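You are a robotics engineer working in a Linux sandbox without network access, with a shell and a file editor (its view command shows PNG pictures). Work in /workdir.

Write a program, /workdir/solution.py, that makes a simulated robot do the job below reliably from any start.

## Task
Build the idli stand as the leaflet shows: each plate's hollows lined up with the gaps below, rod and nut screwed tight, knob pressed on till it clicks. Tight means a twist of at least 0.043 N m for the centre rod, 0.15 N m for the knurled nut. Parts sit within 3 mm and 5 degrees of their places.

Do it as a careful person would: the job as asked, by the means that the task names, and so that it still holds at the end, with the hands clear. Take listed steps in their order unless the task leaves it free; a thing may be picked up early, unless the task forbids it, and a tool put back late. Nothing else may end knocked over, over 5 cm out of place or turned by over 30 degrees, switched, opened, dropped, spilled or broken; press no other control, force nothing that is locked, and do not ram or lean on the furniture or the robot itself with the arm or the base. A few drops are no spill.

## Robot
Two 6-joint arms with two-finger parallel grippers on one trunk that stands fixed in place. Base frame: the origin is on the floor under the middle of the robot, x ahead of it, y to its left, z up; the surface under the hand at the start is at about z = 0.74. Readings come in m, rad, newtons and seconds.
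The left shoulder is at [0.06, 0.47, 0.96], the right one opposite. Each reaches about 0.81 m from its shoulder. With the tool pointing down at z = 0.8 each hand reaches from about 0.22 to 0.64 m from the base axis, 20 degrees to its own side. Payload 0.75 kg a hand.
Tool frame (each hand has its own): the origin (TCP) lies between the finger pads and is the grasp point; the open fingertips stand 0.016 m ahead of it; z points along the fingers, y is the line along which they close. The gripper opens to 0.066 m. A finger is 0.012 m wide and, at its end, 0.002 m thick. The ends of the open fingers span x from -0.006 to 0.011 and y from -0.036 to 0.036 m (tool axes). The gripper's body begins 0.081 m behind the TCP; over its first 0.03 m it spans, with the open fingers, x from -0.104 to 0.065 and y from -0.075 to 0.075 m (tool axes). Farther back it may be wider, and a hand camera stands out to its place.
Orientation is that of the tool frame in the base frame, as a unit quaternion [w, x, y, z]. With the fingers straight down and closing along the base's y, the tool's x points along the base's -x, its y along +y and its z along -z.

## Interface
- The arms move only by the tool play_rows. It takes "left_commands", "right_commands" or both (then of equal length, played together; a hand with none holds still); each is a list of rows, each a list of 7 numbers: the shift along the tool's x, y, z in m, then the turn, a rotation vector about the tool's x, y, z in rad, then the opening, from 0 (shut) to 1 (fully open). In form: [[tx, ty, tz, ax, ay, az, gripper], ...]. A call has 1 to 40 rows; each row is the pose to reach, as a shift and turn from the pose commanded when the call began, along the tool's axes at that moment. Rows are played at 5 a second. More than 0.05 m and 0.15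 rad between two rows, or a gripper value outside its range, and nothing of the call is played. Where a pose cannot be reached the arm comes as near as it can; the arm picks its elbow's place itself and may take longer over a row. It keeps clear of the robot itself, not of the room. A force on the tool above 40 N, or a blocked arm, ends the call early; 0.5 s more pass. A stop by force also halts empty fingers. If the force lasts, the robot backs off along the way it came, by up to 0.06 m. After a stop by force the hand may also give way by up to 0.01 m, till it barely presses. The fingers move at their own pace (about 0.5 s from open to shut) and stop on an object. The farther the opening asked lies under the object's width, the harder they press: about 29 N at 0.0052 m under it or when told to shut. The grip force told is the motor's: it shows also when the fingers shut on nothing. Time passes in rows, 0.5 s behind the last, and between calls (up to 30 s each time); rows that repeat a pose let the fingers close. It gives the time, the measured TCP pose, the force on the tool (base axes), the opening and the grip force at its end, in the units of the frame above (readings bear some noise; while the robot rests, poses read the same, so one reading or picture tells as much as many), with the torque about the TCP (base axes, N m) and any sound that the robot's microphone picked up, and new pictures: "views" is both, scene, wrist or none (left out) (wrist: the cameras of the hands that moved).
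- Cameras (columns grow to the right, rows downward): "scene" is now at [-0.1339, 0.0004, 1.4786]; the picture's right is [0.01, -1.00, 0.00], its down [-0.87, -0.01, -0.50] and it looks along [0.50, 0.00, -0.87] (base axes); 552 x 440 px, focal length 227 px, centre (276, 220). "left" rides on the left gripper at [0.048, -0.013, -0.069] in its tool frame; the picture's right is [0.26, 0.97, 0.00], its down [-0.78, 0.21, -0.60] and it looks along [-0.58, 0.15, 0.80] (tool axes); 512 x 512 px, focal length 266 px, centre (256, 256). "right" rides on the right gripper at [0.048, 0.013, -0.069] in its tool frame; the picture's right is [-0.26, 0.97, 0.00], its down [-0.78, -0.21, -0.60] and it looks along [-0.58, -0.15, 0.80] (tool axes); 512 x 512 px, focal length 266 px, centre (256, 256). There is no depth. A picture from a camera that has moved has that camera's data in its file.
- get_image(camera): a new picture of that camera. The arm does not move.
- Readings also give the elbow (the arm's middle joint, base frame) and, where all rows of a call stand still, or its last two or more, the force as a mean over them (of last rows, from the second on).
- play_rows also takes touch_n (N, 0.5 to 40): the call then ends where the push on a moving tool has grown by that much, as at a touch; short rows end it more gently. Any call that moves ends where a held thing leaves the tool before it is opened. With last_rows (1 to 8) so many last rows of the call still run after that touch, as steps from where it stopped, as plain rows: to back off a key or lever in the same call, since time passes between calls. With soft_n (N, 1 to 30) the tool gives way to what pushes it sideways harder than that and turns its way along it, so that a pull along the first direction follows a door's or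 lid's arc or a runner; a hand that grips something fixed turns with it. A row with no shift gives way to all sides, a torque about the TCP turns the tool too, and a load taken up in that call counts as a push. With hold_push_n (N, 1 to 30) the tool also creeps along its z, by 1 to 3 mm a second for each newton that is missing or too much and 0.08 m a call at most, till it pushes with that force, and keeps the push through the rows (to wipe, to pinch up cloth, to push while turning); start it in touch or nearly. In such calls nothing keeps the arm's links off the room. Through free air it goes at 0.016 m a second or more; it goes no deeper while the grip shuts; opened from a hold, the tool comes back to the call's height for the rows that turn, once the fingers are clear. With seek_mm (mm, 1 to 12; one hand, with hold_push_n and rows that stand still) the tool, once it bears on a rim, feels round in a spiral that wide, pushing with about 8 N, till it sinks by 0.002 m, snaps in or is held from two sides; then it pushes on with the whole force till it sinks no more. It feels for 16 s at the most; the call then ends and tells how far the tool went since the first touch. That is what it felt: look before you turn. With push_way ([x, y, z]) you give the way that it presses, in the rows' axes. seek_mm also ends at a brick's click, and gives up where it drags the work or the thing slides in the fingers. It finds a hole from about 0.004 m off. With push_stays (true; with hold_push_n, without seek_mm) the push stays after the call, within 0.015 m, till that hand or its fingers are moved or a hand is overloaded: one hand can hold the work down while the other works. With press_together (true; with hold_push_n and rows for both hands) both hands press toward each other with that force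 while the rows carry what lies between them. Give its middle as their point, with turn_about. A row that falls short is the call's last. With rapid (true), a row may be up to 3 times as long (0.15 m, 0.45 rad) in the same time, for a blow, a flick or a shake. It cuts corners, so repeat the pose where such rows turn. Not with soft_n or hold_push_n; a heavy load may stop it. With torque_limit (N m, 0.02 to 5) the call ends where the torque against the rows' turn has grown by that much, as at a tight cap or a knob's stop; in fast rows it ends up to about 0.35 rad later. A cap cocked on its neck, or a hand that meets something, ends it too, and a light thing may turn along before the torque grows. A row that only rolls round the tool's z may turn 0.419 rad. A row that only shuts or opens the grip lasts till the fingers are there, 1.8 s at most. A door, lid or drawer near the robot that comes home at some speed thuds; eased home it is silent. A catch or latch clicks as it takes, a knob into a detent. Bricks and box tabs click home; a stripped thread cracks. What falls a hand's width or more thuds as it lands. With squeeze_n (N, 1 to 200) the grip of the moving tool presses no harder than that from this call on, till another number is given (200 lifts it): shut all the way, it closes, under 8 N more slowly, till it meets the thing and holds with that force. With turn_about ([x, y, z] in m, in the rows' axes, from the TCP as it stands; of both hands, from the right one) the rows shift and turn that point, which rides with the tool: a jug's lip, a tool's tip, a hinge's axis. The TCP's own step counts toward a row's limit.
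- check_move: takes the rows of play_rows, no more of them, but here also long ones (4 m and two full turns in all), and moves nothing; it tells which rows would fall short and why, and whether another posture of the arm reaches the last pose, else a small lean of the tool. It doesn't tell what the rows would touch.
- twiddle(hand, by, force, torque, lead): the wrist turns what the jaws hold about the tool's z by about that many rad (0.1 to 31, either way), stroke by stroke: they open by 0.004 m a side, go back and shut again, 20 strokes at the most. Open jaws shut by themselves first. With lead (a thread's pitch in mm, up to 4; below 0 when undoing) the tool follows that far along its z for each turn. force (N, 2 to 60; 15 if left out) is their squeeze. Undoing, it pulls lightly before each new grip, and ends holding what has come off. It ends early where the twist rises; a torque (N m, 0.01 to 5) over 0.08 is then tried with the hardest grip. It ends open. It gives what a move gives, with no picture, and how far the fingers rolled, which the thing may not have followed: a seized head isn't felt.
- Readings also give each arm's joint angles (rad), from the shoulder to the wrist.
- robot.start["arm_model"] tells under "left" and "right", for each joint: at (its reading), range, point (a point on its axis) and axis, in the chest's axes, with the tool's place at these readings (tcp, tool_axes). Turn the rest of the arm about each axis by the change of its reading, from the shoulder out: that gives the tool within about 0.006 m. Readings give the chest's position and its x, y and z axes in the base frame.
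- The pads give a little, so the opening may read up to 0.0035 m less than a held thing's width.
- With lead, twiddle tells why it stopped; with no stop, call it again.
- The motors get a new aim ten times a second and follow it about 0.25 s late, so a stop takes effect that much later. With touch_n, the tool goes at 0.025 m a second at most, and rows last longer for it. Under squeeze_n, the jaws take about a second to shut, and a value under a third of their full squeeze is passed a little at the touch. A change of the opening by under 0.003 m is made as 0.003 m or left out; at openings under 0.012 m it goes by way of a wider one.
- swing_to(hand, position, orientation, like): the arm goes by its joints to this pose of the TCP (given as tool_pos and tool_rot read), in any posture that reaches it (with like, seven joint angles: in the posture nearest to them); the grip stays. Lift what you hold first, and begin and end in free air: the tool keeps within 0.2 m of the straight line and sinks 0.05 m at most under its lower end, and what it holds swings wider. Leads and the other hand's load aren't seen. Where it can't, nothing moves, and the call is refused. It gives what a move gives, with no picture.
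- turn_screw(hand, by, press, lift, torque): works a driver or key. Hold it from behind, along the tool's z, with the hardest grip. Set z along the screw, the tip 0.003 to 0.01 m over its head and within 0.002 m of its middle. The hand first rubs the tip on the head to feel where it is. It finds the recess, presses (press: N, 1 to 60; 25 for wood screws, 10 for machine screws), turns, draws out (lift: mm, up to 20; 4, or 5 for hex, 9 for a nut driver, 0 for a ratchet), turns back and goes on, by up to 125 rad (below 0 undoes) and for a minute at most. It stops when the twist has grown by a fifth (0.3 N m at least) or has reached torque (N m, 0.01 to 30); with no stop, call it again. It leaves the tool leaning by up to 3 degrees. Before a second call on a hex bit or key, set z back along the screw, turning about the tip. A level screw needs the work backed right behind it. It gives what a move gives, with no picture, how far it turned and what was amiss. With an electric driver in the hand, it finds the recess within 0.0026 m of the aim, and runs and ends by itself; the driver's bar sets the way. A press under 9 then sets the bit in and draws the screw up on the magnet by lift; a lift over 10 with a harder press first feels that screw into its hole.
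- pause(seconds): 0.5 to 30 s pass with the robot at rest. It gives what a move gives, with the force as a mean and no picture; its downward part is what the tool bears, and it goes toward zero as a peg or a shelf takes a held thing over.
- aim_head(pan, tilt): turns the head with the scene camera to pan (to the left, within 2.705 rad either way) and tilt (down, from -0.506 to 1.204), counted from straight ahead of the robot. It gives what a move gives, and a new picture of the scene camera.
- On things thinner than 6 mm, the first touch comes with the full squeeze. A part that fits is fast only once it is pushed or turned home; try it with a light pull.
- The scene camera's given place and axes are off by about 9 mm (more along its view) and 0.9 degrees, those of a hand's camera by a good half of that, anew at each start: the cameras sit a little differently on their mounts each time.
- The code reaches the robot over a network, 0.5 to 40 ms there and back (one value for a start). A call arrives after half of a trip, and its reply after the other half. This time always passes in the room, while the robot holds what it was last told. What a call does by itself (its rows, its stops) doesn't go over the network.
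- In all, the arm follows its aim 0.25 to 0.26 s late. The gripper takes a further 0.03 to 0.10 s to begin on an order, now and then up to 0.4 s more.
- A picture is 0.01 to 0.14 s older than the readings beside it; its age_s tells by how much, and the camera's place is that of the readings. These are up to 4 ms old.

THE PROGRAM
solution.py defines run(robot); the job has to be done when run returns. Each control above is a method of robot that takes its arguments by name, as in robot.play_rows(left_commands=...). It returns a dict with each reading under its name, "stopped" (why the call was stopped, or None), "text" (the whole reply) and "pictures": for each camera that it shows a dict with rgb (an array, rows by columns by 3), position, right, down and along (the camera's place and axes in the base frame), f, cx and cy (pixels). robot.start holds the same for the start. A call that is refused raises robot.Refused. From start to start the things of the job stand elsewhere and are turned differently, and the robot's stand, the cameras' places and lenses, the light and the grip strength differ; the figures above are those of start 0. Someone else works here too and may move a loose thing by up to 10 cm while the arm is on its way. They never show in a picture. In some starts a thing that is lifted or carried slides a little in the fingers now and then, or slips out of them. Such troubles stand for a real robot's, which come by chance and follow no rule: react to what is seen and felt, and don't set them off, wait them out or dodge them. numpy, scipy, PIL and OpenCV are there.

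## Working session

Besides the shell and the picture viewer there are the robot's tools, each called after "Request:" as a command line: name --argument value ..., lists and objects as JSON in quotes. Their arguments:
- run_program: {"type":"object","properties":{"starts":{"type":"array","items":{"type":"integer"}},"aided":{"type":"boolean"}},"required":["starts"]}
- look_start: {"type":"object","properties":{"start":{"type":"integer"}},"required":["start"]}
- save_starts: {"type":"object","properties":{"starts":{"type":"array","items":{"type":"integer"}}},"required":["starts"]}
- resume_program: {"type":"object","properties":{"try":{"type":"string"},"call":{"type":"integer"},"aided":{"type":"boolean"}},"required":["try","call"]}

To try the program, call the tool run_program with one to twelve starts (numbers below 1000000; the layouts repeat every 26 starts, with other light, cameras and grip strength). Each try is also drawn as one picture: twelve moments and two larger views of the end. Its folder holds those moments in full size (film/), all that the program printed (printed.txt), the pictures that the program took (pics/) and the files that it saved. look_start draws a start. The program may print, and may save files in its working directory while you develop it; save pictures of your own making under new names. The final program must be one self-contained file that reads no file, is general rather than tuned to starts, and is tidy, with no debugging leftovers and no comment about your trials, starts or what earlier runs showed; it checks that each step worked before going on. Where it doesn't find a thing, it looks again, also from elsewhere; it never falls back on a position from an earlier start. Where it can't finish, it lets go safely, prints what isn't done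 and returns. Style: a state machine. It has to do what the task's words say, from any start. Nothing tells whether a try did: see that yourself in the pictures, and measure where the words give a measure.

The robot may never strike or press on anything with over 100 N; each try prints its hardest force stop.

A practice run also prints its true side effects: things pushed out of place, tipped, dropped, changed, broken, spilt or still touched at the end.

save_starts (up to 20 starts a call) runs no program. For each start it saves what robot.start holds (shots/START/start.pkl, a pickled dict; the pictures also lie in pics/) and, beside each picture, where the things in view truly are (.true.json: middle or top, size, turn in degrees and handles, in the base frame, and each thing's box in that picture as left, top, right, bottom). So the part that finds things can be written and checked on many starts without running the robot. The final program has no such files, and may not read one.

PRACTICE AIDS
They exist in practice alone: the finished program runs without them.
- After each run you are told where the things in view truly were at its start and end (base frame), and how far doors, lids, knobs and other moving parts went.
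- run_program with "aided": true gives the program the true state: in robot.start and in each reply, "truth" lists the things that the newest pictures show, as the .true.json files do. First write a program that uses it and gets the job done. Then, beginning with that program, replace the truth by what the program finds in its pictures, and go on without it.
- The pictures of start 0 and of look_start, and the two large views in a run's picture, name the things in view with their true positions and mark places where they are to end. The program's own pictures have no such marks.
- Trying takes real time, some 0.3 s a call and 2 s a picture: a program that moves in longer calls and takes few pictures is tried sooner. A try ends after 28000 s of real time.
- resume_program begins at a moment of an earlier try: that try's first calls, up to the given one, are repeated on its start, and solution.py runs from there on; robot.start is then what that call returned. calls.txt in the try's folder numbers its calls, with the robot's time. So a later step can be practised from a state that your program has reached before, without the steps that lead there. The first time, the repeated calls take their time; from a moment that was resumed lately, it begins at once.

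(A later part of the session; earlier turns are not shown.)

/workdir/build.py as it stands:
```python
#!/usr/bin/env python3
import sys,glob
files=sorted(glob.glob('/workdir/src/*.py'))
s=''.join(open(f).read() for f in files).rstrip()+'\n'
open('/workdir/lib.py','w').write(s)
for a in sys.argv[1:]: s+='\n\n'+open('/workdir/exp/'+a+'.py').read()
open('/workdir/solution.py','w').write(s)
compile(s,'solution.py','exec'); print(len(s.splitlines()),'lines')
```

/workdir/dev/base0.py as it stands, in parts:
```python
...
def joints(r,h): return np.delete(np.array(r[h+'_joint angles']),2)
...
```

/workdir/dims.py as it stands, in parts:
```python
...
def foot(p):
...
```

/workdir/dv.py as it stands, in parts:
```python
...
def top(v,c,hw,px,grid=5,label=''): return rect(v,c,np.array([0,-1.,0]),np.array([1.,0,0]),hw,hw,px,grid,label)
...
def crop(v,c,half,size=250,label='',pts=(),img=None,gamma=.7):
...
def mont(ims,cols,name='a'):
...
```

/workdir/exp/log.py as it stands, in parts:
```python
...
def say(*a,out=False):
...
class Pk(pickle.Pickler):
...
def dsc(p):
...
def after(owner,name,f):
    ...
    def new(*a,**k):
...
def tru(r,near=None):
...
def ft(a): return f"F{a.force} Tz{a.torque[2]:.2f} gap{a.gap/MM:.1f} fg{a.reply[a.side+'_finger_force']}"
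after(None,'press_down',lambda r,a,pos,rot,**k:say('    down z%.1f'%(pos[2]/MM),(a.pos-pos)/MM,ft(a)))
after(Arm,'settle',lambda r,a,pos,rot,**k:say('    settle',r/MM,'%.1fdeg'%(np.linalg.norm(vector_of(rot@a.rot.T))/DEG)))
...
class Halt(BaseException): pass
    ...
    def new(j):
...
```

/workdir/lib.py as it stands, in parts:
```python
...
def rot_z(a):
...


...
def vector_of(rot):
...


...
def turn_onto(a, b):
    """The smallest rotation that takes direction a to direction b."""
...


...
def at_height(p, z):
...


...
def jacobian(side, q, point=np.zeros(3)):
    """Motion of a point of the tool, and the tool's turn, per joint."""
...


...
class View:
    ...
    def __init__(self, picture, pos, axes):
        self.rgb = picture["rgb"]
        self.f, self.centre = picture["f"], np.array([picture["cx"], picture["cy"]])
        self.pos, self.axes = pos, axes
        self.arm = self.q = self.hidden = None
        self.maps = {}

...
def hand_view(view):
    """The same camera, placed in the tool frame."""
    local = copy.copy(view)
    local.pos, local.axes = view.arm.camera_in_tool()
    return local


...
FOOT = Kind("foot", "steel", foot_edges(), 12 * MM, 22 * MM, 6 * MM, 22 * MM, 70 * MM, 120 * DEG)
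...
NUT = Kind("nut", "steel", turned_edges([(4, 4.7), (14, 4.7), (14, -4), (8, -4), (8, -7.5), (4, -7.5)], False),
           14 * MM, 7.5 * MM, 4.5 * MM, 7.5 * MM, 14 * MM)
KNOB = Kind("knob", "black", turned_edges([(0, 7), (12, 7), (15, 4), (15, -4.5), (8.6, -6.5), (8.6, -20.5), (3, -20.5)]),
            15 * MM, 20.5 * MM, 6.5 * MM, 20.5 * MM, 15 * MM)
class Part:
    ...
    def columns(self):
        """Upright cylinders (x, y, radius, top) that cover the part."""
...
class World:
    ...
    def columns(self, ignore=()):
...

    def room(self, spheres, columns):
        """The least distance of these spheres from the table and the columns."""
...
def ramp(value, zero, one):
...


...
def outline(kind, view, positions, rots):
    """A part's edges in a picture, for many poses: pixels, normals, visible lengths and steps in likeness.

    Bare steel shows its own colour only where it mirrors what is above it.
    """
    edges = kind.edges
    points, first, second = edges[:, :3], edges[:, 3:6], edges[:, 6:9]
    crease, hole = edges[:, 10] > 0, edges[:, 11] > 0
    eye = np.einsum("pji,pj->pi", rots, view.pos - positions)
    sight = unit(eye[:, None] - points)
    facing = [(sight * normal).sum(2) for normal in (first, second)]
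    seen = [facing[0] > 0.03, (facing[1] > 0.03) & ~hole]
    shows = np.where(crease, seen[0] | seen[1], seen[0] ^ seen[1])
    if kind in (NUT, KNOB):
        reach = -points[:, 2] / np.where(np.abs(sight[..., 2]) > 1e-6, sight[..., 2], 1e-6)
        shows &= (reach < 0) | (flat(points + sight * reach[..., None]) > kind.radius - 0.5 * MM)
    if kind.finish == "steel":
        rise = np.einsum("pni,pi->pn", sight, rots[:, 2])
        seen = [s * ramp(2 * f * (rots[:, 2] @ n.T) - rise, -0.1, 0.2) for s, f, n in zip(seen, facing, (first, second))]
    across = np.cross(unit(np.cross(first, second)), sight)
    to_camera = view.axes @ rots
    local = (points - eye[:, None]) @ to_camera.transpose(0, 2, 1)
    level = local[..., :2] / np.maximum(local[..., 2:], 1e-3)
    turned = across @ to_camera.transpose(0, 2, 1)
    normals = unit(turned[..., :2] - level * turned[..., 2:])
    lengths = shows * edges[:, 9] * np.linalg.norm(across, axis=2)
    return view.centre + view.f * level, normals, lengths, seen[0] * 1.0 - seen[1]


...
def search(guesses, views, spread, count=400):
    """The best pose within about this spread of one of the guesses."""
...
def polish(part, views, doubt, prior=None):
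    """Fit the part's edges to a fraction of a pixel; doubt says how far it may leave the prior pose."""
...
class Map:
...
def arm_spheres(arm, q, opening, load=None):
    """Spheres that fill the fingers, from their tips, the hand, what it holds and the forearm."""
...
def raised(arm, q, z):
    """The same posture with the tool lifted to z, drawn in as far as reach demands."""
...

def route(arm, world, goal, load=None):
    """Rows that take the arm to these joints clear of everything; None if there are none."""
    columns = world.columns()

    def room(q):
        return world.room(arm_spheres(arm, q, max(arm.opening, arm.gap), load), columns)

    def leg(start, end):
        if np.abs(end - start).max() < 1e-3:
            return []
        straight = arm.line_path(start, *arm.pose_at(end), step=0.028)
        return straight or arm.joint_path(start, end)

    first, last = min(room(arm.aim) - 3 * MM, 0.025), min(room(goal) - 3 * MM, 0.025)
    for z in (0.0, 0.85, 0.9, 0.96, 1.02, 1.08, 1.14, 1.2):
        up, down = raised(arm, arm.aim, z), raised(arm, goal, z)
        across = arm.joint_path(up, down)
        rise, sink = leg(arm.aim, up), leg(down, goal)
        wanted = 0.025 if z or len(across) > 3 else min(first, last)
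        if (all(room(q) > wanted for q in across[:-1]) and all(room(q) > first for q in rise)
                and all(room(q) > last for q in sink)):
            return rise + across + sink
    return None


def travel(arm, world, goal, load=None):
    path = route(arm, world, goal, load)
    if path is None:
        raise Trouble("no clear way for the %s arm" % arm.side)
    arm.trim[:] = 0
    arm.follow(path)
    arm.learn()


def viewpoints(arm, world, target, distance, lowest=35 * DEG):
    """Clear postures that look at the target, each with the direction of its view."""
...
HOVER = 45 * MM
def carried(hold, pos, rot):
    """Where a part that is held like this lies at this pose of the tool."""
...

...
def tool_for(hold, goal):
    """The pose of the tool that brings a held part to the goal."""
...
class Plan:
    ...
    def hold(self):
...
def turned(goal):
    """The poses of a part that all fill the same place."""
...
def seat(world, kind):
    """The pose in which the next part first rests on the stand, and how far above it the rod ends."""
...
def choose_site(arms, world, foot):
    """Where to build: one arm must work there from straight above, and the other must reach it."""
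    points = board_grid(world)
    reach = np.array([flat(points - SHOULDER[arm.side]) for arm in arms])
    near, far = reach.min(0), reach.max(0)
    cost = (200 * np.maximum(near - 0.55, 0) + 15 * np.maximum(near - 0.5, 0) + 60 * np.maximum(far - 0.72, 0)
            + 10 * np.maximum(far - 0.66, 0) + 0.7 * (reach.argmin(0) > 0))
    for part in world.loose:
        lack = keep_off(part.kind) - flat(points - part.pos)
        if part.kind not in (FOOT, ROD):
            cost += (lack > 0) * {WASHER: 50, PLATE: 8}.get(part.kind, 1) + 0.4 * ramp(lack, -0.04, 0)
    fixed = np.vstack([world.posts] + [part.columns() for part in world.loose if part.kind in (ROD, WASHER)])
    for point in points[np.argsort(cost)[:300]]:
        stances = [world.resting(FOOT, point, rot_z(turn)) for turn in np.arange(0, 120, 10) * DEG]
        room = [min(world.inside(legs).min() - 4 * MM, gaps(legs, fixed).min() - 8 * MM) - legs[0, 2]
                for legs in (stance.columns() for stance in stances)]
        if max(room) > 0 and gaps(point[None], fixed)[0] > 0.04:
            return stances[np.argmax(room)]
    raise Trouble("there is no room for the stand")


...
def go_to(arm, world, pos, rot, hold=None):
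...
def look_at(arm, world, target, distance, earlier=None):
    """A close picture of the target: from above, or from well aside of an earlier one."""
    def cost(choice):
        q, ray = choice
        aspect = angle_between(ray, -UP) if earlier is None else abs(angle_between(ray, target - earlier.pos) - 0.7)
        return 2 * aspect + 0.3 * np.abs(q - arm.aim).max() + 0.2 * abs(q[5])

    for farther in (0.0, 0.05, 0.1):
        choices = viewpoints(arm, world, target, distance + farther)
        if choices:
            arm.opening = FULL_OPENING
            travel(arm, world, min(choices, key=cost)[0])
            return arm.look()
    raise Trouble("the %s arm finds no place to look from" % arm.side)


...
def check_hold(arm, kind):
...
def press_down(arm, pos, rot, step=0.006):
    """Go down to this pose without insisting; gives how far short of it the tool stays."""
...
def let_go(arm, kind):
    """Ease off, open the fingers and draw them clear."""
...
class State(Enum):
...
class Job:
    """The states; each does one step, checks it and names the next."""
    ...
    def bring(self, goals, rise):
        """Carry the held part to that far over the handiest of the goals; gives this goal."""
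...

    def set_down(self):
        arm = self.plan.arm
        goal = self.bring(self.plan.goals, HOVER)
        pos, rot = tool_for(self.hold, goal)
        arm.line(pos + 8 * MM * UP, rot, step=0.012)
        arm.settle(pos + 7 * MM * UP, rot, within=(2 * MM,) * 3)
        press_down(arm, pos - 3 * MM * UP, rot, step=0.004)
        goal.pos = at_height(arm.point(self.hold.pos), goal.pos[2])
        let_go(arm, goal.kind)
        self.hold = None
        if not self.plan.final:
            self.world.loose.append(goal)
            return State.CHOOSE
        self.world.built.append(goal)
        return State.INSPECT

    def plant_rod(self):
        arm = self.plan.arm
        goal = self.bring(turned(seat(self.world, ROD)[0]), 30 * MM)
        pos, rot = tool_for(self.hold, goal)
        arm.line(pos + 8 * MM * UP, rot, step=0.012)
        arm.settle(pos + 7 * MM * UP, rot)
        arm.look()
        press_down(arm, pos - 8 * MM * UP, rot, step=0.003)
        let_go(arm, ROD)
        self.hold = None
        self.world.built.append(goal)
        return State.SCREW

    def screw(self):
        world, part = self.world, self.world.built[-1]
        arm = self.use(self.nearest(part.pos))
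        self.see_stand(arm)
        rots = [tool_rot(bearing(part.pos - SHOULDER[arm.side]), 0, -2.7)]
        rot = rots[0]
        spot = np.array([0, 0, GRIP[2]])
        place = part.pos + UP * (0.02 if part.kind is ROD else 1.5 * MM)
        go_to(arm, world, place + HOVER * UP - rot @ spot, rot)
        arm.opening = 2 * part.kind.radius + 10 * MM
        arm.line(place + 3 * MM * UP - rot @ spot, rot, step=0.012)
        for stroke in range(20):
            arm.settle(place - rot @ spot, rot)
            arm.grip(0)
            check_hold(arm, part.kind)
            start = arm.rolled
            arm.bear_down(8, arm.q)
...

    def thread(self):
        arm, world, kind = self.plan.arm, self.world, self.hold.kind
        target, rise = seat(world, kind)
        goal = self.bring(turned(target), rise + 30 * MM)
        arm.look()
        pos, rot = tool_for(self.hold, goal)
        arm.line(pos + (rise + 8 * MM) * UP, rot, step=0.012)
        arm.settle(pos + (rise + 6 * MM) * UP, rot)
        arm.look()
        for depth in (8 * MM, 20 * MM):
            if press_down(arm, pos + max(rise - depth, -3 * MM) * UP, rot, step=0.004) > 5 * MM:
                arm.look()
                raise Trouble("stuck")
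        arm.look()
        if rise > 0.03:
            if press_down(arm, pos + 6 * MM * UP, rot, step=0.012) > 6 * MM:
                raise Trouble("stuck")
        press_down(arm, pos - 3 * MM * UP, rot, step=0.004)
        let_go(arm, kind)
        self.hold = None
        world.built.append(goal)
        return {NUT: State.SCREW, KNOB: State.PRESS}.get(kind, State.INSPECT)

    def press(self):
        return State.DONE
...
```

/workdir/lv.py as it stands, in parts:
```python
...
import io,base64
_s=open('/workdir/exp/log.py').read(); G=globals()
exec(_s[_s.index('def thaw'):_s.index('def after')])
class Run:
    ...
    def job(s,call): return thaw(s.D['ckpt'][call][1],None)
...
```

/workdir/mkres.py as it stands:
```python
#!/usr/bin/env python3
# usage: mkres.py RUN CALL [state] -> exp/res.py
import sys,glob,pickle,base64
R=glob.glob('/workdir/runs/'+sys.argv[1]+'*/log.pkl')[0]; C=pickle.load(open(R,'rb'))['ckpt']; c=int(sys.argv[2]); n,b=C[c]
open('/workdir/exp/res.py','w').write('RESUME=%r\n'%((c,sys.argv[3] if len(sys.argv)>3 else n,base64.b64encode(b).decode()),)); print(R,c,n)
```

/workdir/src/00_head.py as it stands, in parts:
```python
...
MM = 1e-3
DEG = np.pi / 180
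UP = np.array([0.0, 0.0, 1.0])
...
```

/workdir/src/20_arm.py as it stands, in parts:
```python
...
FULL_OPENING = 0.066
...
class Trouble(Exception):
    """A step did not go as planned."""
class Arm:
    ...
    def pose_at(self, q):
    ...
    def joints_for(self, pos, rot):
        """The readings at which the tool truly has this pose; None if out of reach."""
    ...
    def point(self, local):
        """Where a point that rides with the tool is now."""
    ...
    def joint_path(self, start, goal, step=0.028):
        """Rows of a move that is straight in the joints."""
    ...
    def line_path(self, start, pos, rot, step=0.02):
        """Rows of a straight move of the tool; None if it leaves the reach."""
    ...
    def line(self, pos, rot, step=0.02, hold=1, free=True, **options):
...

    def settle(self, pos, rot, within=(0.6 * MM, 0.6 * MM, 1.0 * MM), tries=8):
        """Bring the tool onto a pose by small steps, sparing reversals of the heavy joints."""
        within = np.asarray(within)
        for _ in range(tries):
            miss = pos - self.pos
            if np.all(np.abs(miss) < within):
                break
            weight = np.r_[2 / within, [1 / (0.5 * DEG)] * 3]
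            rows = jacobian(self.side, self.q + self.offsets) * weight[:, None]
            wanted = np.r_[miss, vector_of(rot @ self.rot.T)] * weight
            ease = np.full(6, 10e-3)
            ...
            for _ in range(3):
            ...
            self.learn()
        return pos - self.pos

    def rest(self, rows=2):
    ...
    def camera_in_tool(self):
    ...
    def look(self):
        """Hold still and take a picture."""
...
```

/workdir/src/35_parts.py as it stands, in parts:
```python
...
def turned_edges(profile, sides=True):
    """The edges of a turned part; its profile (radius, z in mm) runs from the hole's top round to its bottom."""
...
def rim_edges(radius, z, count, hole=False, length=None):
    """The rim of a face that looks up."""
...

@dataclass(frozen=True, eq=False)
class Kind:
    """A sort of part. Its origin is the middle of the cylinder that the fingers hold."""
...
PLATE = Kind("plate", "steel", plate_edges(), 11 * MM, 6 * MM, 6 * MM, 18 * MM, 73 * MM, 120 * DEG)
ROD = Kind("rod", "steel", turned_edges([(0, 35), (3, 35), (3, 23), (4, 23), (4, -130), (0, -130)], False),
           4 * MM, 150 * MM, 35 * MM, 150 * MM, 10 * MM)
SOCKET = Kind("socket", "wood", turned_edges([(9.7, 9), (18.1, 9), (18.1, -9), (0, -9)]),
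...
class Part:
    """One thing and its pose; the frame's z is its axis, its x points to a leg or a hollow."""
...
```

View /workdir/view/a.png

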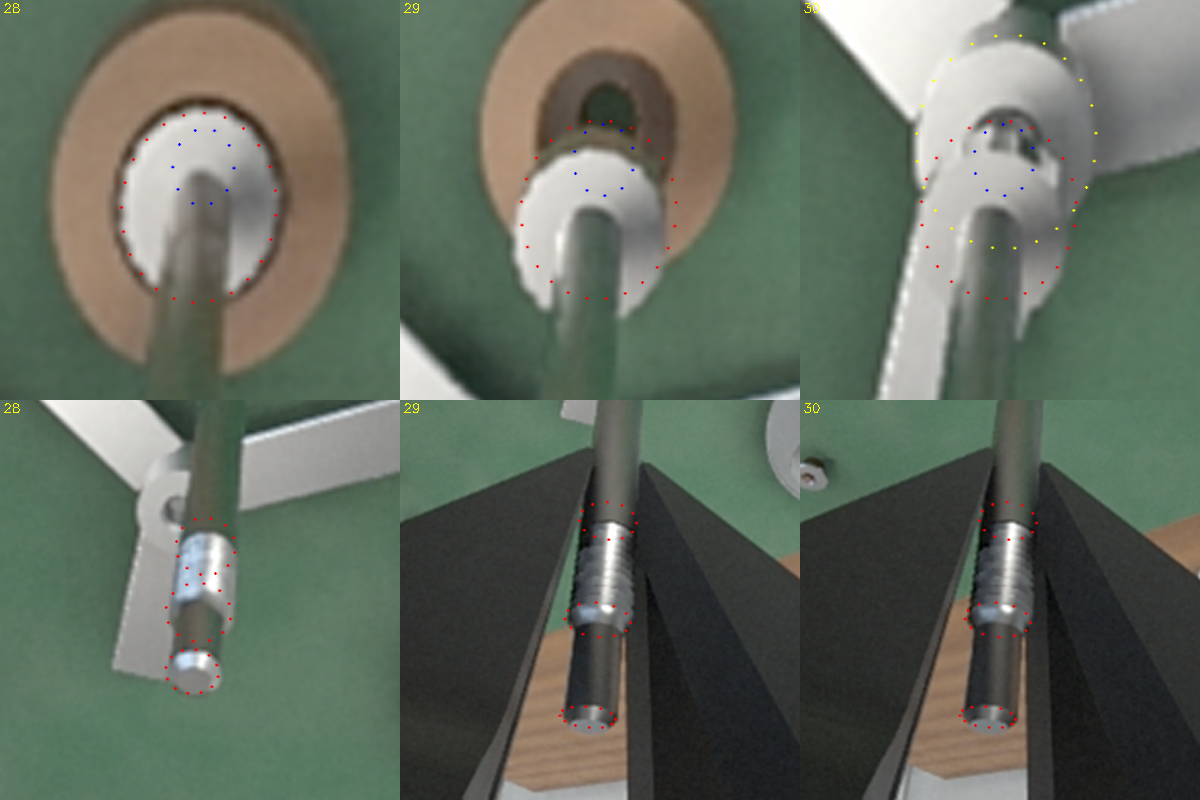

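```bash
cd /workdir && python3 - <<'E'
p='/workdir/src/35_parts.py'; s=open(p).read()
s=s.replace('''ROD = Kind("rod", "steel", turned_edges([(0, 35), (3, 35), (3, 23), (4, 23), (4, -130), (0, -130)], False),
           4 * MM, 150 * MM, 35 * MM, 150 * MM, 10 * MM)''','''ROD = Kind("rod", "steel", rod_edges(), 4 * MM, 150 * MM, 35 * MM, 150 * MM, 10 * MM)''')
s=s.replace('''@dataclass(frozen=True, eq=False)''','''def rod_edges():
    """The tip, the thread below it and the collar's top."""
    return np.vstack([turned_edges([(0, 35), (2.3, 35), (3, 34.3), (3, 23.5), (4, 22.5), (4, 7), (0, 7)]),
                      rim_edges(9.5, -130, 36)])


@dataclass(frozen=True, eq=False)''')
open(p,'w').write(s)
E
./build.py log v; cat > t.py <<'E'
from lv import *
r=Run('025'); ims=[];im2=[]
for n in (28,29,30):
    v=r[n]; j=v.job; rod=carried(j.hold,*v.tool) if n>28 else j.plan.part; foot=j.world.built[0]
    f=search([rod],[v],[.001,.001,.002,.04,.04,0],1500); f=polish(f,[v],[.0005,.0005,.001,.03,.03,0],rod)
    c=f.pos+f.axis*-.135; print(dsc(f),(f.pos-rod.pos)/MM,(f.pos-rod.pos-.15*(f.axis-rod.axis))/MM,(f.pos-.15*f.axis-foot.pos)/MM)
    px,nn,L,st=outline(ROD,v,f.pos[None],f.rot[None]); P=[px[0][L[0]>0]]
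    ims.append(crop(v,c,.02,330,str(n),P)); im2.append(crop(v,f.pos+f.axis*.02,.02,330,str(n),P))
mont(ims+im2,3)
E
rm -f view/a.png; python3 t.py
```

```text
1685 lines
rod [395.24 124.77 902.4 ] y0 m0.45 [0.37 0.01 0.4 ] [-0.33  0.26  0.4 ] [-39.73  45.63 -21.6 ]
rod [394.29 125.83 943.54] y-49 t1@95 m0.61 [ 0.21 -0.05  0.84] [ 2.   -2.61  0.84] [-39.84  44.78  19.55]
rod [433.88  79.6  938.21] y-50 t1@124 m0.20 [ 0.12 -0.09  0.85] [ 1.91 -2.83  0.89] [ 1.49 -2.56 14.25]
```

View /workdir/view/a.png

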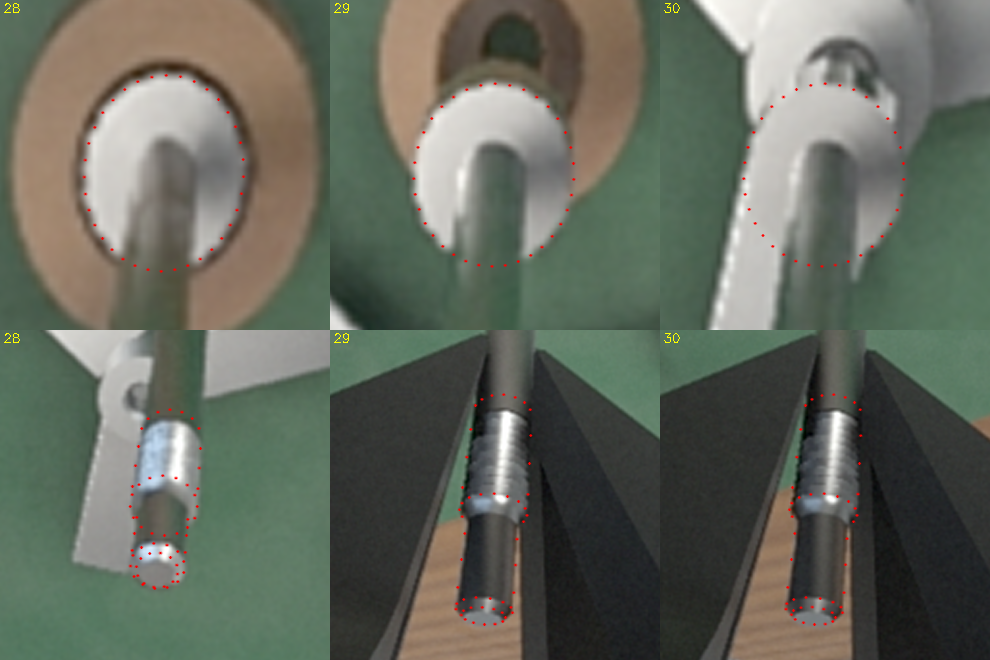

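```bash
cd /workdir && sed -i 's/(0, 35), (2.3, 35), (3, 34.3), (3, 23.5), (4, 22.5), (4, 7), (0, 7)/(0, 35.5), (2.2, 35.5), (3, 34.7), (3, 24.5), (4, 23.5), (4, 9), (0, 9)/' src/35_parts.py && cat > exp/e1.py <<'E'
def measure(j):
    a=j.plan.arm; v=a.look(); rod=carried(j.hold,a.pos,a.rot); foot=j.world.built[0]
    f=polish(search([rod],[v],[.001,.001,.002,.03,.03,0],1200),[v],[.0005,.0005,.001,.03,.03,0],rod)
    g=polish(search([foot],[v],[.006,.006,0,0,0,.2],800),[v],[.003,.003,.0004,0,0,.1])
    j.hold=Part(ROD,a.rot.T@(f.pos-a.pos),a.rot.T@f.rot); foot.pos=at_height(g.pos,foot.pos[2]); foot.rot=g.rot
    say('  rod',dsc(f),'stud-foot',(f.pos-.15*f.axis-g.pos)/MM,dsc(g),out=True); tru(a.reply,foot.pos)
def plant_rod(j):
    a=j.plan.arm; goal=j.bring(turned(seat(j.world,ROD)[0]),30*MM); measure(j)
    for off,turn in ((3,0),(2,0),(2,.6),(1,0),(1,.6),(0,0),(0,.6)):
        R0=tool_for(j.hold,goal)[1]
        g=Part(ROD,at_height(j.world.built[0].pos,goal.pos[2])+[0,off*MM,0],turn_onto(R0@j.hold.axis,UP)@R0@j.hold.rot)
        pos,rot=tool_for(j.hold,g); stud=j.hold.pos-.15*j.hold.axis
        a.line(pos+5*MM*UP,rot,step=.012); a.settle(pos+4*MM*UP,rot); say('off',off,'turn',turn,(a.point(stud)-j.world.built[0].pos)/MM,out=True)
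        for d in (0,-2,-4): press_down(a,pos+d*MM*UP,rot,step=.003); say('   ',d,(a.point(stud)-j.world.built[0].pos)/MM,out=True)
        if turn:
            p2,r2=tool_for(j.hold,Part(ROD,g.pos,rot_z(-turn)@g.rot)); press_down(a,p2-4*MM*UP,r2,step=.02); pos,rot=p2,r2
        a.line(pos+14*MM*UP,rot,step=.005); measure(j)
        t=[t for t in a.reply['truth'] if 'foot' in t['name']][0]; say('   foot',t['foot_top_z'],t['tilt'],out=True)
        if t['foot_top_z'][1]>.783: break
    raise Halt
Job.plant_rod=plant_rod
E
./mkres.py 025 87; ./build.py log v res e1
```

```text
/workdir/runs/025_start5/log.pkl 87 plant_rod
1711 lines
```

Request:
resume_program --try "025_start5" --call 87 --aided true

```text
start 5: the program ran to its end; ended at 217 s after 14 calls; force stops 0; side effects: idli rod is still touched; picture: runs/026_start5/film.png
truly, at the start (base frame, m): three-legged stand foot middle [0.522, 0.0, 0.766], turned -90.0 degrees; idli plate middle [0.581, 0.35, 0.764], turned -80.0 degrees; spacer sleeve middle [0.34, 0.187, 0.759], turned 167.0 degrees; idli plate middle [0.409, 0.345, 0.764], turned -15.0 degrees; spacer sleeve middle [0.444, -0.112, 0.759], turned -3.0 degrees; idli plate middle [0.57, 0.175, 0.764], turned -50.0 degrees; spacer sleeve middle [0.354, -0.219, 0.759], turned -42.0 degrees; idli plate middle [0.631, -0.293, 0.764], turned 26.0 degrees; spacer sleeve middle [0.45, -0.182, 0.759], turned -5.0 degrees; idli plate middle [0.409, -0.345, 0.764], turned -65.0 degrees; spacer sleeve middle [0.407, -0.041, 0.759], turned -14.0 degrees; wide washer middle [0.495, -0.135, 0.763], turned -90.0 degrees; centre rod middle [0.395, 0.125, 0.845], turned -90.0 degrees; knurled nut middle [0.338, -0.009, 0.758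], turned -13.0 degrees; black lifting knob middle [0.552, -0.125, 0.765], turned -114.0 degrees; green work board middle [0.495, 0.0, 0.755], turned -90.0 degrees
truly, at the end (base frame, m): three-legged stand foot middle [0.421, 0.08, 0.779], turned -80.0 degrees; idli plate middle [0.581, 0.35, 0.764], turned -80.0 degrees; idli plate middle [0.409, 0.345, 0.764], turned -15.0 degrees; spacer sleeve middle [0.444, -0.112, 0.759], turned -3.0 degrees; idli plate middle [0.57, 0.175, 0.764], turned -50.0 degrees; spacer sleeve middle [0.354, -0.219, 0.759], turned -42.0 degrees; idli plate middle [0.631, -0.293, 0.764], turned 26.0 degrees; spacer sleeve middle [0.45, -0.182, 0.759], turned -5.0 degrees; idli plate middle [0.409, -0.345, 0.764], turned -65.0 degrees; spacer sleeve middle [0.407, -0.041, 0.759], turned -14.0 degrees; wide washer middle [0.495, -0.135, 0.763], turned -90.0 degrees; centre rod middle [0.434, 0.082, 0.885], turned -93.0 degrees; knurled nut middle [0.338, -0.009, 0.758], turned -13.0 degrees; black lifting knob middle [0.552, -0.125, 0.765], turned -114.0 degrees; green work board middle [0.495, 0.0, 0.755], turned -90.0 degrees
  rod rod [434.3  80.9 958. ] y-50 t1@113 m0.19 stud-foot [ 0.9 -0.4 34.1] foot [434.3  79.1 773.9] y70 m0.24
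off 3 turn 0 [ 0.2  3.1 10.9]
    0 [-0.6  3.2  5.7]
    -2 [-0.   2.4  5.7]
    -4 [1.4 0.2 5.5]
  rod rod [433.6  81.5 941.3] y-50 t1@-61 m0.21 stud-foot [-2.6  5.7 17.4] foot [434.6  78.7 774. ] y70 m0.20
   foot [0.752, 0.78] 0
off 2 turn 0 [0.  3.1 9.3]
    0 [-1.2  1.1  6. ]
    -2 [ 0.3 -0.7  5.6]
    -4 [ 1.2 -1.7  5.5]
  rod rod [435.   80.6 942.4] y-50 t1@-44 m0.21 stud-foot [-2.3  2.2 18.4] foot [436.3  79.4 774.1] y70 m-0.00
   foot [0.765, 0.794] 0
END built 1 calls 101 pics 3 clock 217 cpu 3
```

```bash
cd /workdir
python3 - <<'E'
def sub(p,*pairs):
    p='/workdir/src/'+p; s=open(p).read()
    for a,b in zip(pairs[::2],pairs[1::2]):
        assert s.count(a)==1,(a,s.count(a)); s=s.replace(a,b)
    open(p,'w').write(s)
open('/workdir/ed.py','w').write('''def sub(p,*pairs):
    import glob
    p=glob.glob('/workdir/src/'+p+'*')[0] if p[0].isdigit() else '/workdir/'+p; s=open(p).read()
    for a,b in zip(pairs[::2],pairs[1::2]):
        assert s.count(a)==1,(a,s.count(a)); s=s.replace(a,b)
    open(p,'w').write(s)
def redo(p,name,new):
    """replace a def (or method) by name"""
    import glob,re
    p=glob.glob('/workdir/src/'+p+'*')[0]; L=open(p).read().split('\\n')
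    k=[i for i,l in enumerate(L) if re.match(r'\\s*def '+name+r'\\(',l)]; assert len(k)==1,(name,k); k=k[0]; ind=len(L[k])-len(L[k].lstrip()); e=k+1
    while e<len(L) and (not L[e].strip() or len(L[e])-len(L[e].lstrip())>ind): e+=1
    while not L[e-1].strip(): e-=1
    L[k:e]=new.strip('\\n').split('\\n') if new else []; open(p,'w').write('\\n'.join(L))
''')
E
python3 - <<'E'
import sys; sys.path.insert(0,'/workdir')
from ed import *
sub('15','self.pos, self.axes = pos, axes','self.pos, self.axes, self.up = pos, axes, UP')
sub('30','''    local.pos, local.axes = view.arm.camera_in_tool()
''','''    local.pos, local.axes = view.arm.camera_in_tool()
    local.up = view.arm.pose_at(view.q)[1].T @ UP
''')
sub('37','''        rise = np.einsum("pni,pi->pn", sight, rots[:, 2])
        seen = [s * ramp(2 * f * (rots[:, 2] @ n.T) - rise''','''        up = view.up @ rots
        rise = np.einsum("pni,pi->pn", sight, up)
        seen = [s * ramp(2 * f * (up @ n.T) - rise''')
sub('20','''within=(0.6 * MM, 0.6 * MM, 1.0 * MM), tries=8):
        """Bring the tool onto a pose by small steps, sparing reversals of the heavy joints."""
        within = np.asarray(within)
''','''within=(0.6 * MM, 0.6 * MM, 1.0 * MM), point=np.zeros(3), tries=8):
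        """Bring the tool, and this point of it above all, onto a pose by small steps that spare reversals."""
        within, pos = np.asarray(within), pos + rot @ point
''','            miss = pos - self.pos\n','            miss = pos - self.point(point)\n','jacobian(self.side, self.q + self.offsets) * weight','jacobian(self.side, self.q + self.offsets, point) * weight','        return pos - self.pos\n','        return pos - self.point(point)\n')
sub('45','200 * np.maximum(near - 0.55, 0)','200 * np.maximum(near - 0.535, 0)')
redo('50','press_down','''
def seen_hold(hold, view):
    """The hold as this picture of the hand shows it; it can only have slid and pivoted between the pads."""
    views, pivot = [hand_view(view)], 0.04 if hold.kind is ROD else 0.15
    turn = 0.1 * (hold.kind.period > 0)
    found = search([hold], views, [3 * MM, 0.3 * MM, 3 * MM, 0.005, pivot, turn], 1500)
    return polish(found, views, [2 * MM, 0.3 * MM, 2 * MM, 0.005, pivot / 3, turn], hold)


def lower(arm, pos, rot, step=2 * MM, lag=4 * MM):
    """Step down till the tool is at this height; False if something holds it up."""
    z = arm.pos[2]
    while arm.pos[2] > pos[2]:
        if arm.pos[2] - z > lag:
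            return False
        z = max(z - step, pos[2] - lag - 1 * MM)
        arm.line(at_height(pos, z), rot, step=max(step / 2, 4 * MM), free=False)
    return True
''')
redo('60','set_down','''
    def set_down(self):
        arm = self.plan.arm
        goal = self.bring(self.plan.goals, HOVER)
        pos, rot = tool_for(self.hold, goal)
        arm.line(pos + 6 * MM * UP, rot, step=0.012)
        arm.settle(pos + 5 * MM * UP, rot, within=(2 * MM,) * 3)
        lower(arm, pos - 1.5 * MM * UP, rot, step=3 * MM, lag=2 * MM)
        goal.pos = at_height(arm.point(self.hold.pos), goal.pos[2])
        let_go(arm, goal.kind)
        self.hold = None
        if not self.plan.final:
            self.world.loose.append(goal)
            return State.CHOOSE
        self.world.built.append(goal)
        return State.INSPECT
''')
redo('60','plant_rod','''
    def plant_rod(self):
        """Set the rod's stud into the foot; it has caught when the foot rises with it."""
        arm, foot = self.plan.arm, self.world.built[0]
        goal = self.bring(turned(seat(self.world, ROD)[0]), 25 * MM)
        view = arm.look()
        for _ in range(5):
            self.hold = seen_hold(self.hold, view)
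            goal.pos = at_height(foot.pos, goal.pos[2])
            pos, rot = tool_for(self.hold, goal)
            arm.line(pos + 5 * MM * UP, rot, step=0.012)
            arm.settle(pos + 4 * MM * UP, rot, point=self.hold.pos - self.hold.axis * ROD.below)
            lower(arm, pos - 3 * MM * UP, rot, lag=2 * MM)
            touched = arm.pos[2]
            arm.line(pos + 20 * MM * UP, rot, step=0.006)
            check_hold(arm, ROD)
            view = arm.look()
            down, up = (search([Part(FOOT, foot.pos + rise * UP, foot.rot)], [view], [0.006, 0.006, 0.001, 0.03, 0.03, 0.1], 1200)
                        for rise in (0, arm.pos[2] - touched))
            if up.score > down.score:
                lower(arm, pos - 1.5 * MM * UP, rot, step=4 * MM, lag=2 * MM)
                let_go(arm, ROD)
                self.hold = None
                self.world.built.append(goal)
                return State.SCREW
            foot.pos = at_height(down.pos, foot.pos[2])
        raise Trouble("the rod doesn't catch in the foot")
''')
redo('60','thread','''
    def thread(self):
        arm, world, kind = self.plan.arm, self.world, self.hold.kind
        target, rise = seat(world, kind)
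        goal = self.bring(turned(target), rise + 30 * MM)
        arm.look()
        pos, rot = tool_for(self.hold, goal)
        arm.line(pos + (rise + 8 * MM) * UP, rot, step=0.012)
        arm.settle(pos + (rise + 6 * MM) * UP, rot, point=self.hold.pos)
        arm.look()
        if not lower(arm, pos + (rise - 4 * MM) * UP, rot):
            arm.look()
            raise Trouble("stuck on the tip")
        if not lower(arm, pos + max(rise - 16 * MM, 2 * MM) * UP, rot, step=4 * MM):
            arm.look()
            raise Trouble("stuck on the shoulder")
        if not lower(arm, pos + 5 * MM * UP, rot, step=20 * MM, lag=6 * MM):
            raise Trouble("stuck")
        lower(arm, pos - 2 * MM * UP, rot, step=3 * MM, lag=2 * MM)
        let_go(arm, kind)
        self.hold = None
        world.built.append(goal)
        return {NUT: State.SCREW, KNOB: State.PRESS}.get(kind, State.INSPECT)
''')
sub('60','''        place = part.pos + UP * (0.02 if part.kind is ROD else 1.5 * MM)
        go_to(arm, world, place + HOVER * UP - rot @ spot, rot)
''','''        place = part.pos + UP * (8 * MM if part.kind is ROD else 1.5 * MM)
        go_to(arm, world, place + 25 * MM * UP - rot @ spot, rot)
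''')
sub('exp/log.py',"after(None,'press_down',lambda r,a,pos,rot,**k:say('    down z%.1f'%(pos[2]/MM),(a.pos-pos)/MM,ft(a)))","""after(None,'lower',lambda r,a,pos,rot,**k:say('    lower z%.1f'%(pos[2]/MM),r,(a.pos-pos)/MM,ft(a)))
after(None,'seen_hold',lambda r,h,v:say('    hold',r.pos/MM,'by',(r.pos-h.pos)/MM,vector_of(r.rot@h.rot.T)/DEG,'m%.2f'%r.match))""")
E
./build.py log v res
```

```text
1718 lines
```

Request:
resume_program --try "025_start5" --call 87 --aided true

```text
start 5: the program ran to its end; ended at 227 s after 24 calls; force stops 0; side effects: none; picture: runs/027_start5/film.png
truly, at the start (base frame, m): three-legged stand foot middle [0.522, 0.0, 0.766], turned -90.0 degrees; idli plate middle [0.581, 0.35, 0.764], turned -80.0 degrees; spacer sleeve middle [0.34, 0.187, 0.759], turned 167.0 degrees; idli plate middle [0.409, 0.345, 0.764], turned -15.0 degrees; spacer sleeve middle [0.444, -0.112, 0.759], turned -3.0 degrees; idli plate middle [0.57, 0.175, 0.764], turned -50.0 degrees; spacer sleeve middle [0.354, -0.219, 0.759], turned -42.0 degrees; idli plate middle [0.631, -0.293, 0.764], turned 26.0 degrees; spacer sleeve middle [0.45, -0.182, 0.759], turned -5.0 degrees; idli plate middle [0.409, -0.345, 0.764], turned -65.0 degrees; spacer sleeve middle [0.407, -0.041, 0.759], turned -14.0 degrees; wide washer middle [0.495, -0.135, 0.763], turned -90.0 degrees; centre rod middle [0.395, 0.125, 0.845], turned -90.0 degrees; knurled nut middle [0.338, -0.009, 0.758], turned -13.0 degrees; black lifting knob middle [0.552, -0.125, 0.765], turned -114.0 degrees; green work board middle [0.495, 0.0, 0.755], turned -90.0 degrees
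truly, at the end (base frame, m): three-legged stand foot middle [0.42, 0.079, 0.766], turned -80.0 degrees; idli plate middle [0.581, 0.35, 0.764], turned -80.0 degrees; idli plate middle [0.409, 0.345, 0.764], turned -15.0 degrees; spacer sleeve middle [0.444, -0.112, 0.759], turned -3.0 degrees; idli plate middle [0.57, 0.175, 0.764], turned -50.0 degrees; spacer sleeve middle [0.354, -0.219, 0.759], turned -42.0 degrees; idli plate middle [0.631, -0.293, 0.764], turned 26.0 degrees; spacer sleeve middle [0.45, -0.182, 0.759], turned -5.0 degrees; idli plate middle [0.409, -0.345, 0.764], turned -65.0 degrees; spacer sleeve middle [0.407, -0.041, 0.759], turned -14.0 degrees; wide washer middle [0.495, -0.135, 0.763], turned -90.0 degrees; centre rod middle [0.433, 0.081, 0.872], turned -93.0 degrees; knurled nut middle [0.338, -0.009, 0.758], turned -13.0 degrees; black lifting knob middle [0.552, -0.125, 0.765], turned -114.0 degrees; green work board middle [0.495, 0.0, 0.755], turned -90.0 degrees
  TROUBLE call 111 screw built 2: no clear way for the left arm
695, in new
    try: return old(j)
                ~~~^^^
  File "solution.py", line 1562, in screw
    self.see_stand(arm)
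    ~~~~~~~~~~~~~~^^^^^
  File "solution.py", line 1668, in new
    r=old(*a,**k); f(r,*a,**k); return r
  File "solution.py", line 1455, in see_stand
    view = look_at(arm, world, wide.pos, 0.21)
  File "solution.py", line 1300, in look_at
    travel(arm, world, min(choices, key=cost)[0])
    ~~~~~~^^^^^^^^^^^^^^^^^^^^^^^^^^^^^^^^^^^^^^^
  File "solution.py", line 1668, in new
    r=old(*a,**k); f(r,*a,**k); return r
  File "solution.py", line 1036, in travel
    raise Trouble("no clear way for the %s arm" % arm.side)
<run_path>.Trouble: no clear way for the left arm

END built 2 calls 111 pics 2 clock 227 cpu 2
```

```bash
cd /workdir && cat runs/027_start5/log.txt | head -20; cat > t.py <<'E'
from lv import *
r=Run('027'); j=r.job(111); a=j.arms[0]; W=j.world; a.opening=.066
print(a.pos,a.aim,W.built[1].pos)
cols=W.columns(); room=lambda q:W.room(arm_spheres(a,q,.066),cols)
ch=viewpoints(a,W,W.built[0].pos,.21); print(len(ch),[route(a,W,q) is not None for q,_ in ch])
print(room(a.aim))
for z in (.9,1.02,1.08,1.14):
    u=raised(a,a.aim,z); print(z,a.pose_at(u)[0],room(u),[round(room(q)*1e3) for q in a.joint_path(a.aim,u)])
E
python3 t.py
```

```text
201s call 87 PLANT_ROD built 1
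    pic 0 l
    hold [ 3.5  0.1 13.7] by [-0.9  0.1  0.2] [ 0.1 -0.9  0. ] m0.17
    settle [-2.  -0.8 -0.8] 0.3deg
    lower z941.1 False [ 0.5 -0.3  1.9] F[ 1.4 -1.7  4.4] Tz-0.05 gap7.0 fg23.6
    pic 1 l
    lower z942.6 False [-0.4 -0.   0.4] F[ 2.2 -2.   9. ] Tz-0.02 gap7.0 fg23.8
    grip 23 z943.5 F[ 6.6 -7.2  0.7] Tz-0.02 gap22.9 fg0.1
227s call 111 SCREW built 2
  TROUBLE call 111 screw built 2: no clear way for the left arm
695, in new
    try: return old(j)
                ~~~^^^
  File "solution.py", line 1562, in screw
    self.see_stand(arm)
    ~~~~~~~~~~~~~~^^^^^
  File "solution.py", line 1668, in new
    r=old(*a,**k); f(r,*a,**k); return r
  File "solution.py", line 1455, in see_stand
    view = look_at(arm, world, wide.pos, 0.21)
[0.43 0.08 0.99] [ 0.81  0.48  1.14 -0.01  1.27 -0.1 ] [0.43 0.08 0.93]
44 [False, True, True, True, False, True, True, True, False, True, True, True, True, True, True, True, True, True, True, True, True, True, True, True, True, True, True, True, True, True, True, True, False, True, True, True, False, True, True, True, False, True, True, True]
0.026628708531469928
0.9 [0.43 0.08 0.99] 0.02662870853146999 [27]
1.02 [0.43 0.08 1.02] 0.04705650304936568 [35, 47]
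1.08 [0.43 0.08 1.08] 0.10247641581879374 [42, 61, 82, 102]
1.14 [0.41 0.1  1.14] 0.16296238367021565 [44, 66, 90, 115, 139, 163]
```

```bash
cd /workdir && python3 - <<'E'
from ed import *
redo('40','route','''
def route(arm, world, goal, load=None):
    """Rows that take the arm to these joints clear of everything; None if there are none."""
    columns = world.columns()

    def room(q):
        return world.room(arm_spheres(arm, q, max(arm.opening, arm.gap), load), columns)

    def leg(start, end):
        if np.abs(end - start).max() < 1e-3:
            return []
        return arm.line_path(start, *arm.pose_at(end), step=0.028) or arm.joint_path(start, end)

    def way_out(q, z):
        """From q up to the height z: straight, or else after drawing the fingers back."""
        pos, rot = arm.pose_at(q)
        least = min(room(q) - 3 * MM, 0.012)
        for back in (0, 0.03, 0.06):
            drawn = arm.joints_for(pos - back * rot[:, 2], rot) if back else q
            if drawn is not None:
                rows = leg(q, drawn) + leg(drawn, raised(arm, drawn, z))
                if all(room(row) > least for row in rows):
                    return [q] + rows
        return None

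    for z in (0.0, 0.85, 0.9, 0.96, 1.02, 1.08, 1.14, 1.2):
        rise, sink = way_out(arm.aim, z), way_out(goal, z)
        if rise and sink:
            across = arm.joint_path(rise[-1], sink[-1])
            wanted = 0.025 if z or len(across) > 3 else min(room(arm.aim) - 3 * MM, room(goal) - 3 * MM, 0.025)
            if all(room(q) > wanted for q in across[:-1]):
                return rise[1:] + across + sink[-2::-1]
    return None
''')
sub('50','''        choices = viewpoints(arm, world, target, distance + farther)
        if choices:
            arm.opening = FULL_OPENING
            travel(arm, world, min(choices, key=cost)[0])
            return arm.look()
''','''        for q, _ in sorted(viewpoints(arm, world, target, distance + farther), key=cost)[:8]:
            if route(arm, world, q):
                travel(arm, world, q)
                return arm.look()
''','''    for farther in (0.0, 0.05, 0.1):''','''    arm.opening = FULL_OPENING
    for farther in (0.0, 0.05, 0.1):''')
E
./mkres.py 027 111; ./build.py log v res
```

```text
/workdir/runs/027_start5/log.pkl 111 screw
1727 lines
```

Request:
resume_program --try "027_start5" --call 111 --aided true

```text
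start 5: the program ran to its end; ended at 368 s after 81 calls; force stops 0; side effects: none; picture: runs/028_start5/film.png
truly, at the start (base frame, m): three-legged stand foot middle [0.522, 0.0, 0.766], turned -90.0 degrees; idli plate middle [0.581, 0.35, 0.764], turned -80.0 degrees; spacer sleeve middle [0.34, 0.187, 0.759], turned 167.0 degrees; idli plate middle [0.409, 0.345, 0.764], turned -15.0 degrees; spacer sleeve middle [0.444, -0.112, 0.759], turned -3.0 degrees; idli plate middle [0.57, 0.175, 0.764], turned -50.0 degrees; spacer sleeve middle [0.354, -0.219, 0.759], turned -42.0 degrees; idli plate middle [0.631, -0.293, 0.764], turned 26.0 degrees; spacer sleeve middle [0.45, -0.182, 0.759], turned -5.0 degrees; idli plate middle [0.409, -0.345, 0.764], turned -65.0 degrees; spacer sleeve middle [0.407, -0.041, 0.759], turned -14.0 degrees; wide washer middle [0.495, -0.135, 0.763], turned -90.0 degrees; centre rod middle [0.395, 0.125, 0.845], turned -90.0 degrees; knurled nut middle [0.338, -0.009, 0.758], turned -13.0 degrees; black lifting knob middle [0.552, -0.125, 0.765], turned -114.0 degrees; green work board middle [0.495, 0.0, 0.755], turned -90.0 degrees
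truly, at the end (base frame, m): three-legged stand foot middle [0.424, 0.079, 0.766], turned -81.0 degrees; idli plate middle [0.581, 0.35, 0.764], turned -80.0 degrees; spacer sleeve middle [0.34, 0.187, 0.759], turned 167.0 degrees; idli plate middle [0.409, 0.345, 0.764], turned -15.0 degrees; spacer sleeve middle [0.444, -0.112, 0.759], turned -3.0 degrees; idli plate middle [0.57, 0.175, 0.764], turned -50.0 degrees; spacer sleeve middle [0.354, -0.219, 0.759], turned -42.0 degrees; idli plate middle [0.631, -0.293, 0.764], turned 26.0 degrees; spacer sleeve middle [0.45, -0.182, 0.759], turned -5.0 degrees; idli plate middle [0.409, -0.345, 0.764], turned -65.0 degrees; spacer sleeve middle [0.407, -0.041, 0.759], turned -14.0 degrees; centre rod middle [0.436, 0.081, 0.865], turned -93.0 degrees; knurled nut middle [0.338, -0.009, 0.758], turned -13.0 degrees; black lifting knob middle [0.552, -0.125, 0.765], turned -114.0 degrees; green work board middle [0.495, 0.0, 0.755], turned -90.0 degrees
path)
    ~~~~~~~~~~^^^^^^
  File "solution.py", line 310, in follow
    reply = self.send(poses + poses[-1:] * hold, **options)
  File "solution.py", line 290, in send
    reply = self.note(self.robot.play_rows(**{self.side + "_commands": rows}, **options))
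                      ~~~~~~~~~~~~~~~~~~~~^^^^^^^^^^^^^^^^^^^^^^^^^^^^^^^^^^^^^^^^^^^^^^
  File "solution.py", line 1651, in g
    CALLS[0]+=1; r=f(**k); s.last=r
                   ~^^^^^
    return self._answer()
           ~~~~~~~~~~~~^^
Refused: row 1 steps farther than a row can; nothing moved

END built 2 calls 192 pics 2 clock 364 cpu 6
```

```bash
cd /workdir && cat runs/028_start5/log.txt | head -60
```

```text
227s call 111 SCREW built 2
    pic 0 l
    stand foot [432.5  80.2 773.9] y70 m0.24
        T d foot [420  79 766] -80.0 0 [0.752, 0.78]
        T re rod [433  81 872] -93.0 0 [0.78, 0.965]
    settle [ 0.1  0.3 -0.5] 0.1deg
    grip 0 z949.3 F[ 12.4 -13.3   3.5] Tz0.01 gap7.0 fg24.0
    roll 5.49 -> 2.80 [433.5  80.3 947.9] F[ 2.8 -3.6 15.3] Tz-0.03 gap7.0 fg24.3
    grip 18 z948.1 F[ 6.3 -7.   1.5] Tz0.01 gap18.1 fg0.1
    roll -5.48 -> -2.68 [434.3  78.7 950.3] F[ 4.5 -5.1  0.2] Tz0.00 gap18.1 fg0.1
    settle [-0.8 -0.   0.1] 0.2deg
    grip 0 z947.8 F[-4.9  5.3  0.3] Tz0.02 gap7.0 fg24.0
    roll 5.48 -> 2.80 [433.9  80.2 946.4] F[-3.7  1.6 10. ] Tz0.00 gap7.0 fg24.2
    grip 18 z946.6 F[ 1.6 -1.8 -0. ] Tz0.03 gap18.1 fg0.0
    roll -5.48 -> -2.68 [435.   79.3 946.7] F[ 5.5 -4.5  0.3] Tz0.00 gap18.1 fg0.0
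    settle [-0.5  0.2 -0.4] 0.2deg
    grip 0 z947.3 F[ 13.3 -13.8   1. ] Tz-0.01 gap7.0 fg24.3
    roll 5.49 -> 2.79 [433.6  79.7 946. ] F[-4.5  3.8 10.8] Tz-0.02 gap7.0 fg23.9
    grip 18 z946.3 F[ 2.8 -3.4  0.3] Tz0.02 gap18.1 fg0.1
    roll -5.48 -> -2.69 [434.4  79.5 945.4] F[ 2.8 -1.5 -1.7] Tz0.00 gap18.1 fg0.1
    settle [0.1 0.5 0.4] 0.2deg
    grip 0 z945.3 F[ 14.  -14.9   1.6] Tz0.00 gap7.0 fg23.9
    roll 5.48 -> 2.79 [433.9  79.8 942.9] F[ 1.2 -1.7 12.1] Tz0.02 gap7.0 fg24.2
    grip 18 z941.6 F[ 6.8 -7.4  1.2] Tz0.01 gap18.1 fg0.1
    roll -5.48 -> -2.68 [434.9  78.9 942.9] F[ 6.9 -7.7  1.4] Tz-0.02 gap18.1 fg0.0
    settle [-0.5  0.4 -0.9] 0.6deg
    grip 0 z945.4 F[-2.6  3.2  1.1] Tz-0.02 gap7.0 fg24.1
    roll 5.49 -> 2.80 [433.7  80.  943.6] F[-0.8  0.7 10.7] Tz0.01 gap7.0 fg24.2
    grip 18 z943.8 F[ 5.4 -5.7  2. ] Tz-0.01 gap18.1 fg0.1
    roll -5.48 -> -2.68 [434.2  78.7 943.8] F[ 7.3 -8.4  1.2] Tz-0.02 gap18.1 fg0.1
    settle [-0.   0.   0.5] 0.6deg
    grip 0 z943.2 F[ 13.3 -14.1   0.4] Tz0.00 gap7.0 fg24.3
    roll 5.49 -> 2.79 [432.9  81.3 941.4] F[ 0.   0.7 11.7] Tz0.01 gap7.0 fg24.2
    grip 18 z941.7 F[-0.4  0.5 -0.1] Tz0.01 gap18.1 fg0.1
    roll -5.49 -> -2.69 [434.7  79.8 941.9] F[ 8.9 -8.5  1.7] Tz0.00 gap18.1 fg0.1
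    settle [-0.5 -0.3  0.6] 0.6deg
    grip 0 z942.4 F[ 0.1  0.1 -0.5] Tz-0.05 gap7.0 fg24.4
      >> stopped in row 14 (left hand): the torque grew by the amount asked; the commanded pose is now the measured one
    roll 5.49 -> 2.60 [434.1  81.2 939.3] F[-8.3  8.7 -0.2] Tz-0.08 gap7.0 fg23.7
    roll 0.30 -> 2.88 [435.7  81.7 939.1] F[-9.  10.9  0.3] Tz0.09 gap7.0 fg24.2
    grip 23 z943.6 F[-0.4  0.4 -4.6] Tz0.01 gap22.9 fg0.1
358s call 189 INSPECT built 2
    travel miss [ 1.9 -2.8 12.1]
    pic 1 l
    stand foot [436.2  80.  773.8] y69 m0.37
        T d foot [424  79 766] -81.0 0 [0.752, 0.78]
        T re rod [436  81 865] -93.0 0 [0.772, 0.957]
364s call 191 CHOOSE built 2
    plan left plate [580.7 347.5 770. ] y0 m0.00 pitch 0.91 cost 1.2 
364s call 191 PICK built 2
path)
    ~~~~~~~~~~^^^^^^
  File "solution.py", line 310, in follow
    reply = self.send(poses + poses[-1:] * hold, **options)
  File "solution.py", line 290, in send
    reply = self.note(self.robot.play_rows(**{self.side + "_commands": rows}, **options))
                      ~~~~~~~~~~~~~~~~~~~~^^^^^^^^^^^^^^^^^^^^^^^^^^^^^^^^^^^^^^^^^^^^^^
  File "solution.py", line 1651, in g
    CALLS[0]+=1; r=f(**k); s.last=r
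                   ~^^^^^
```

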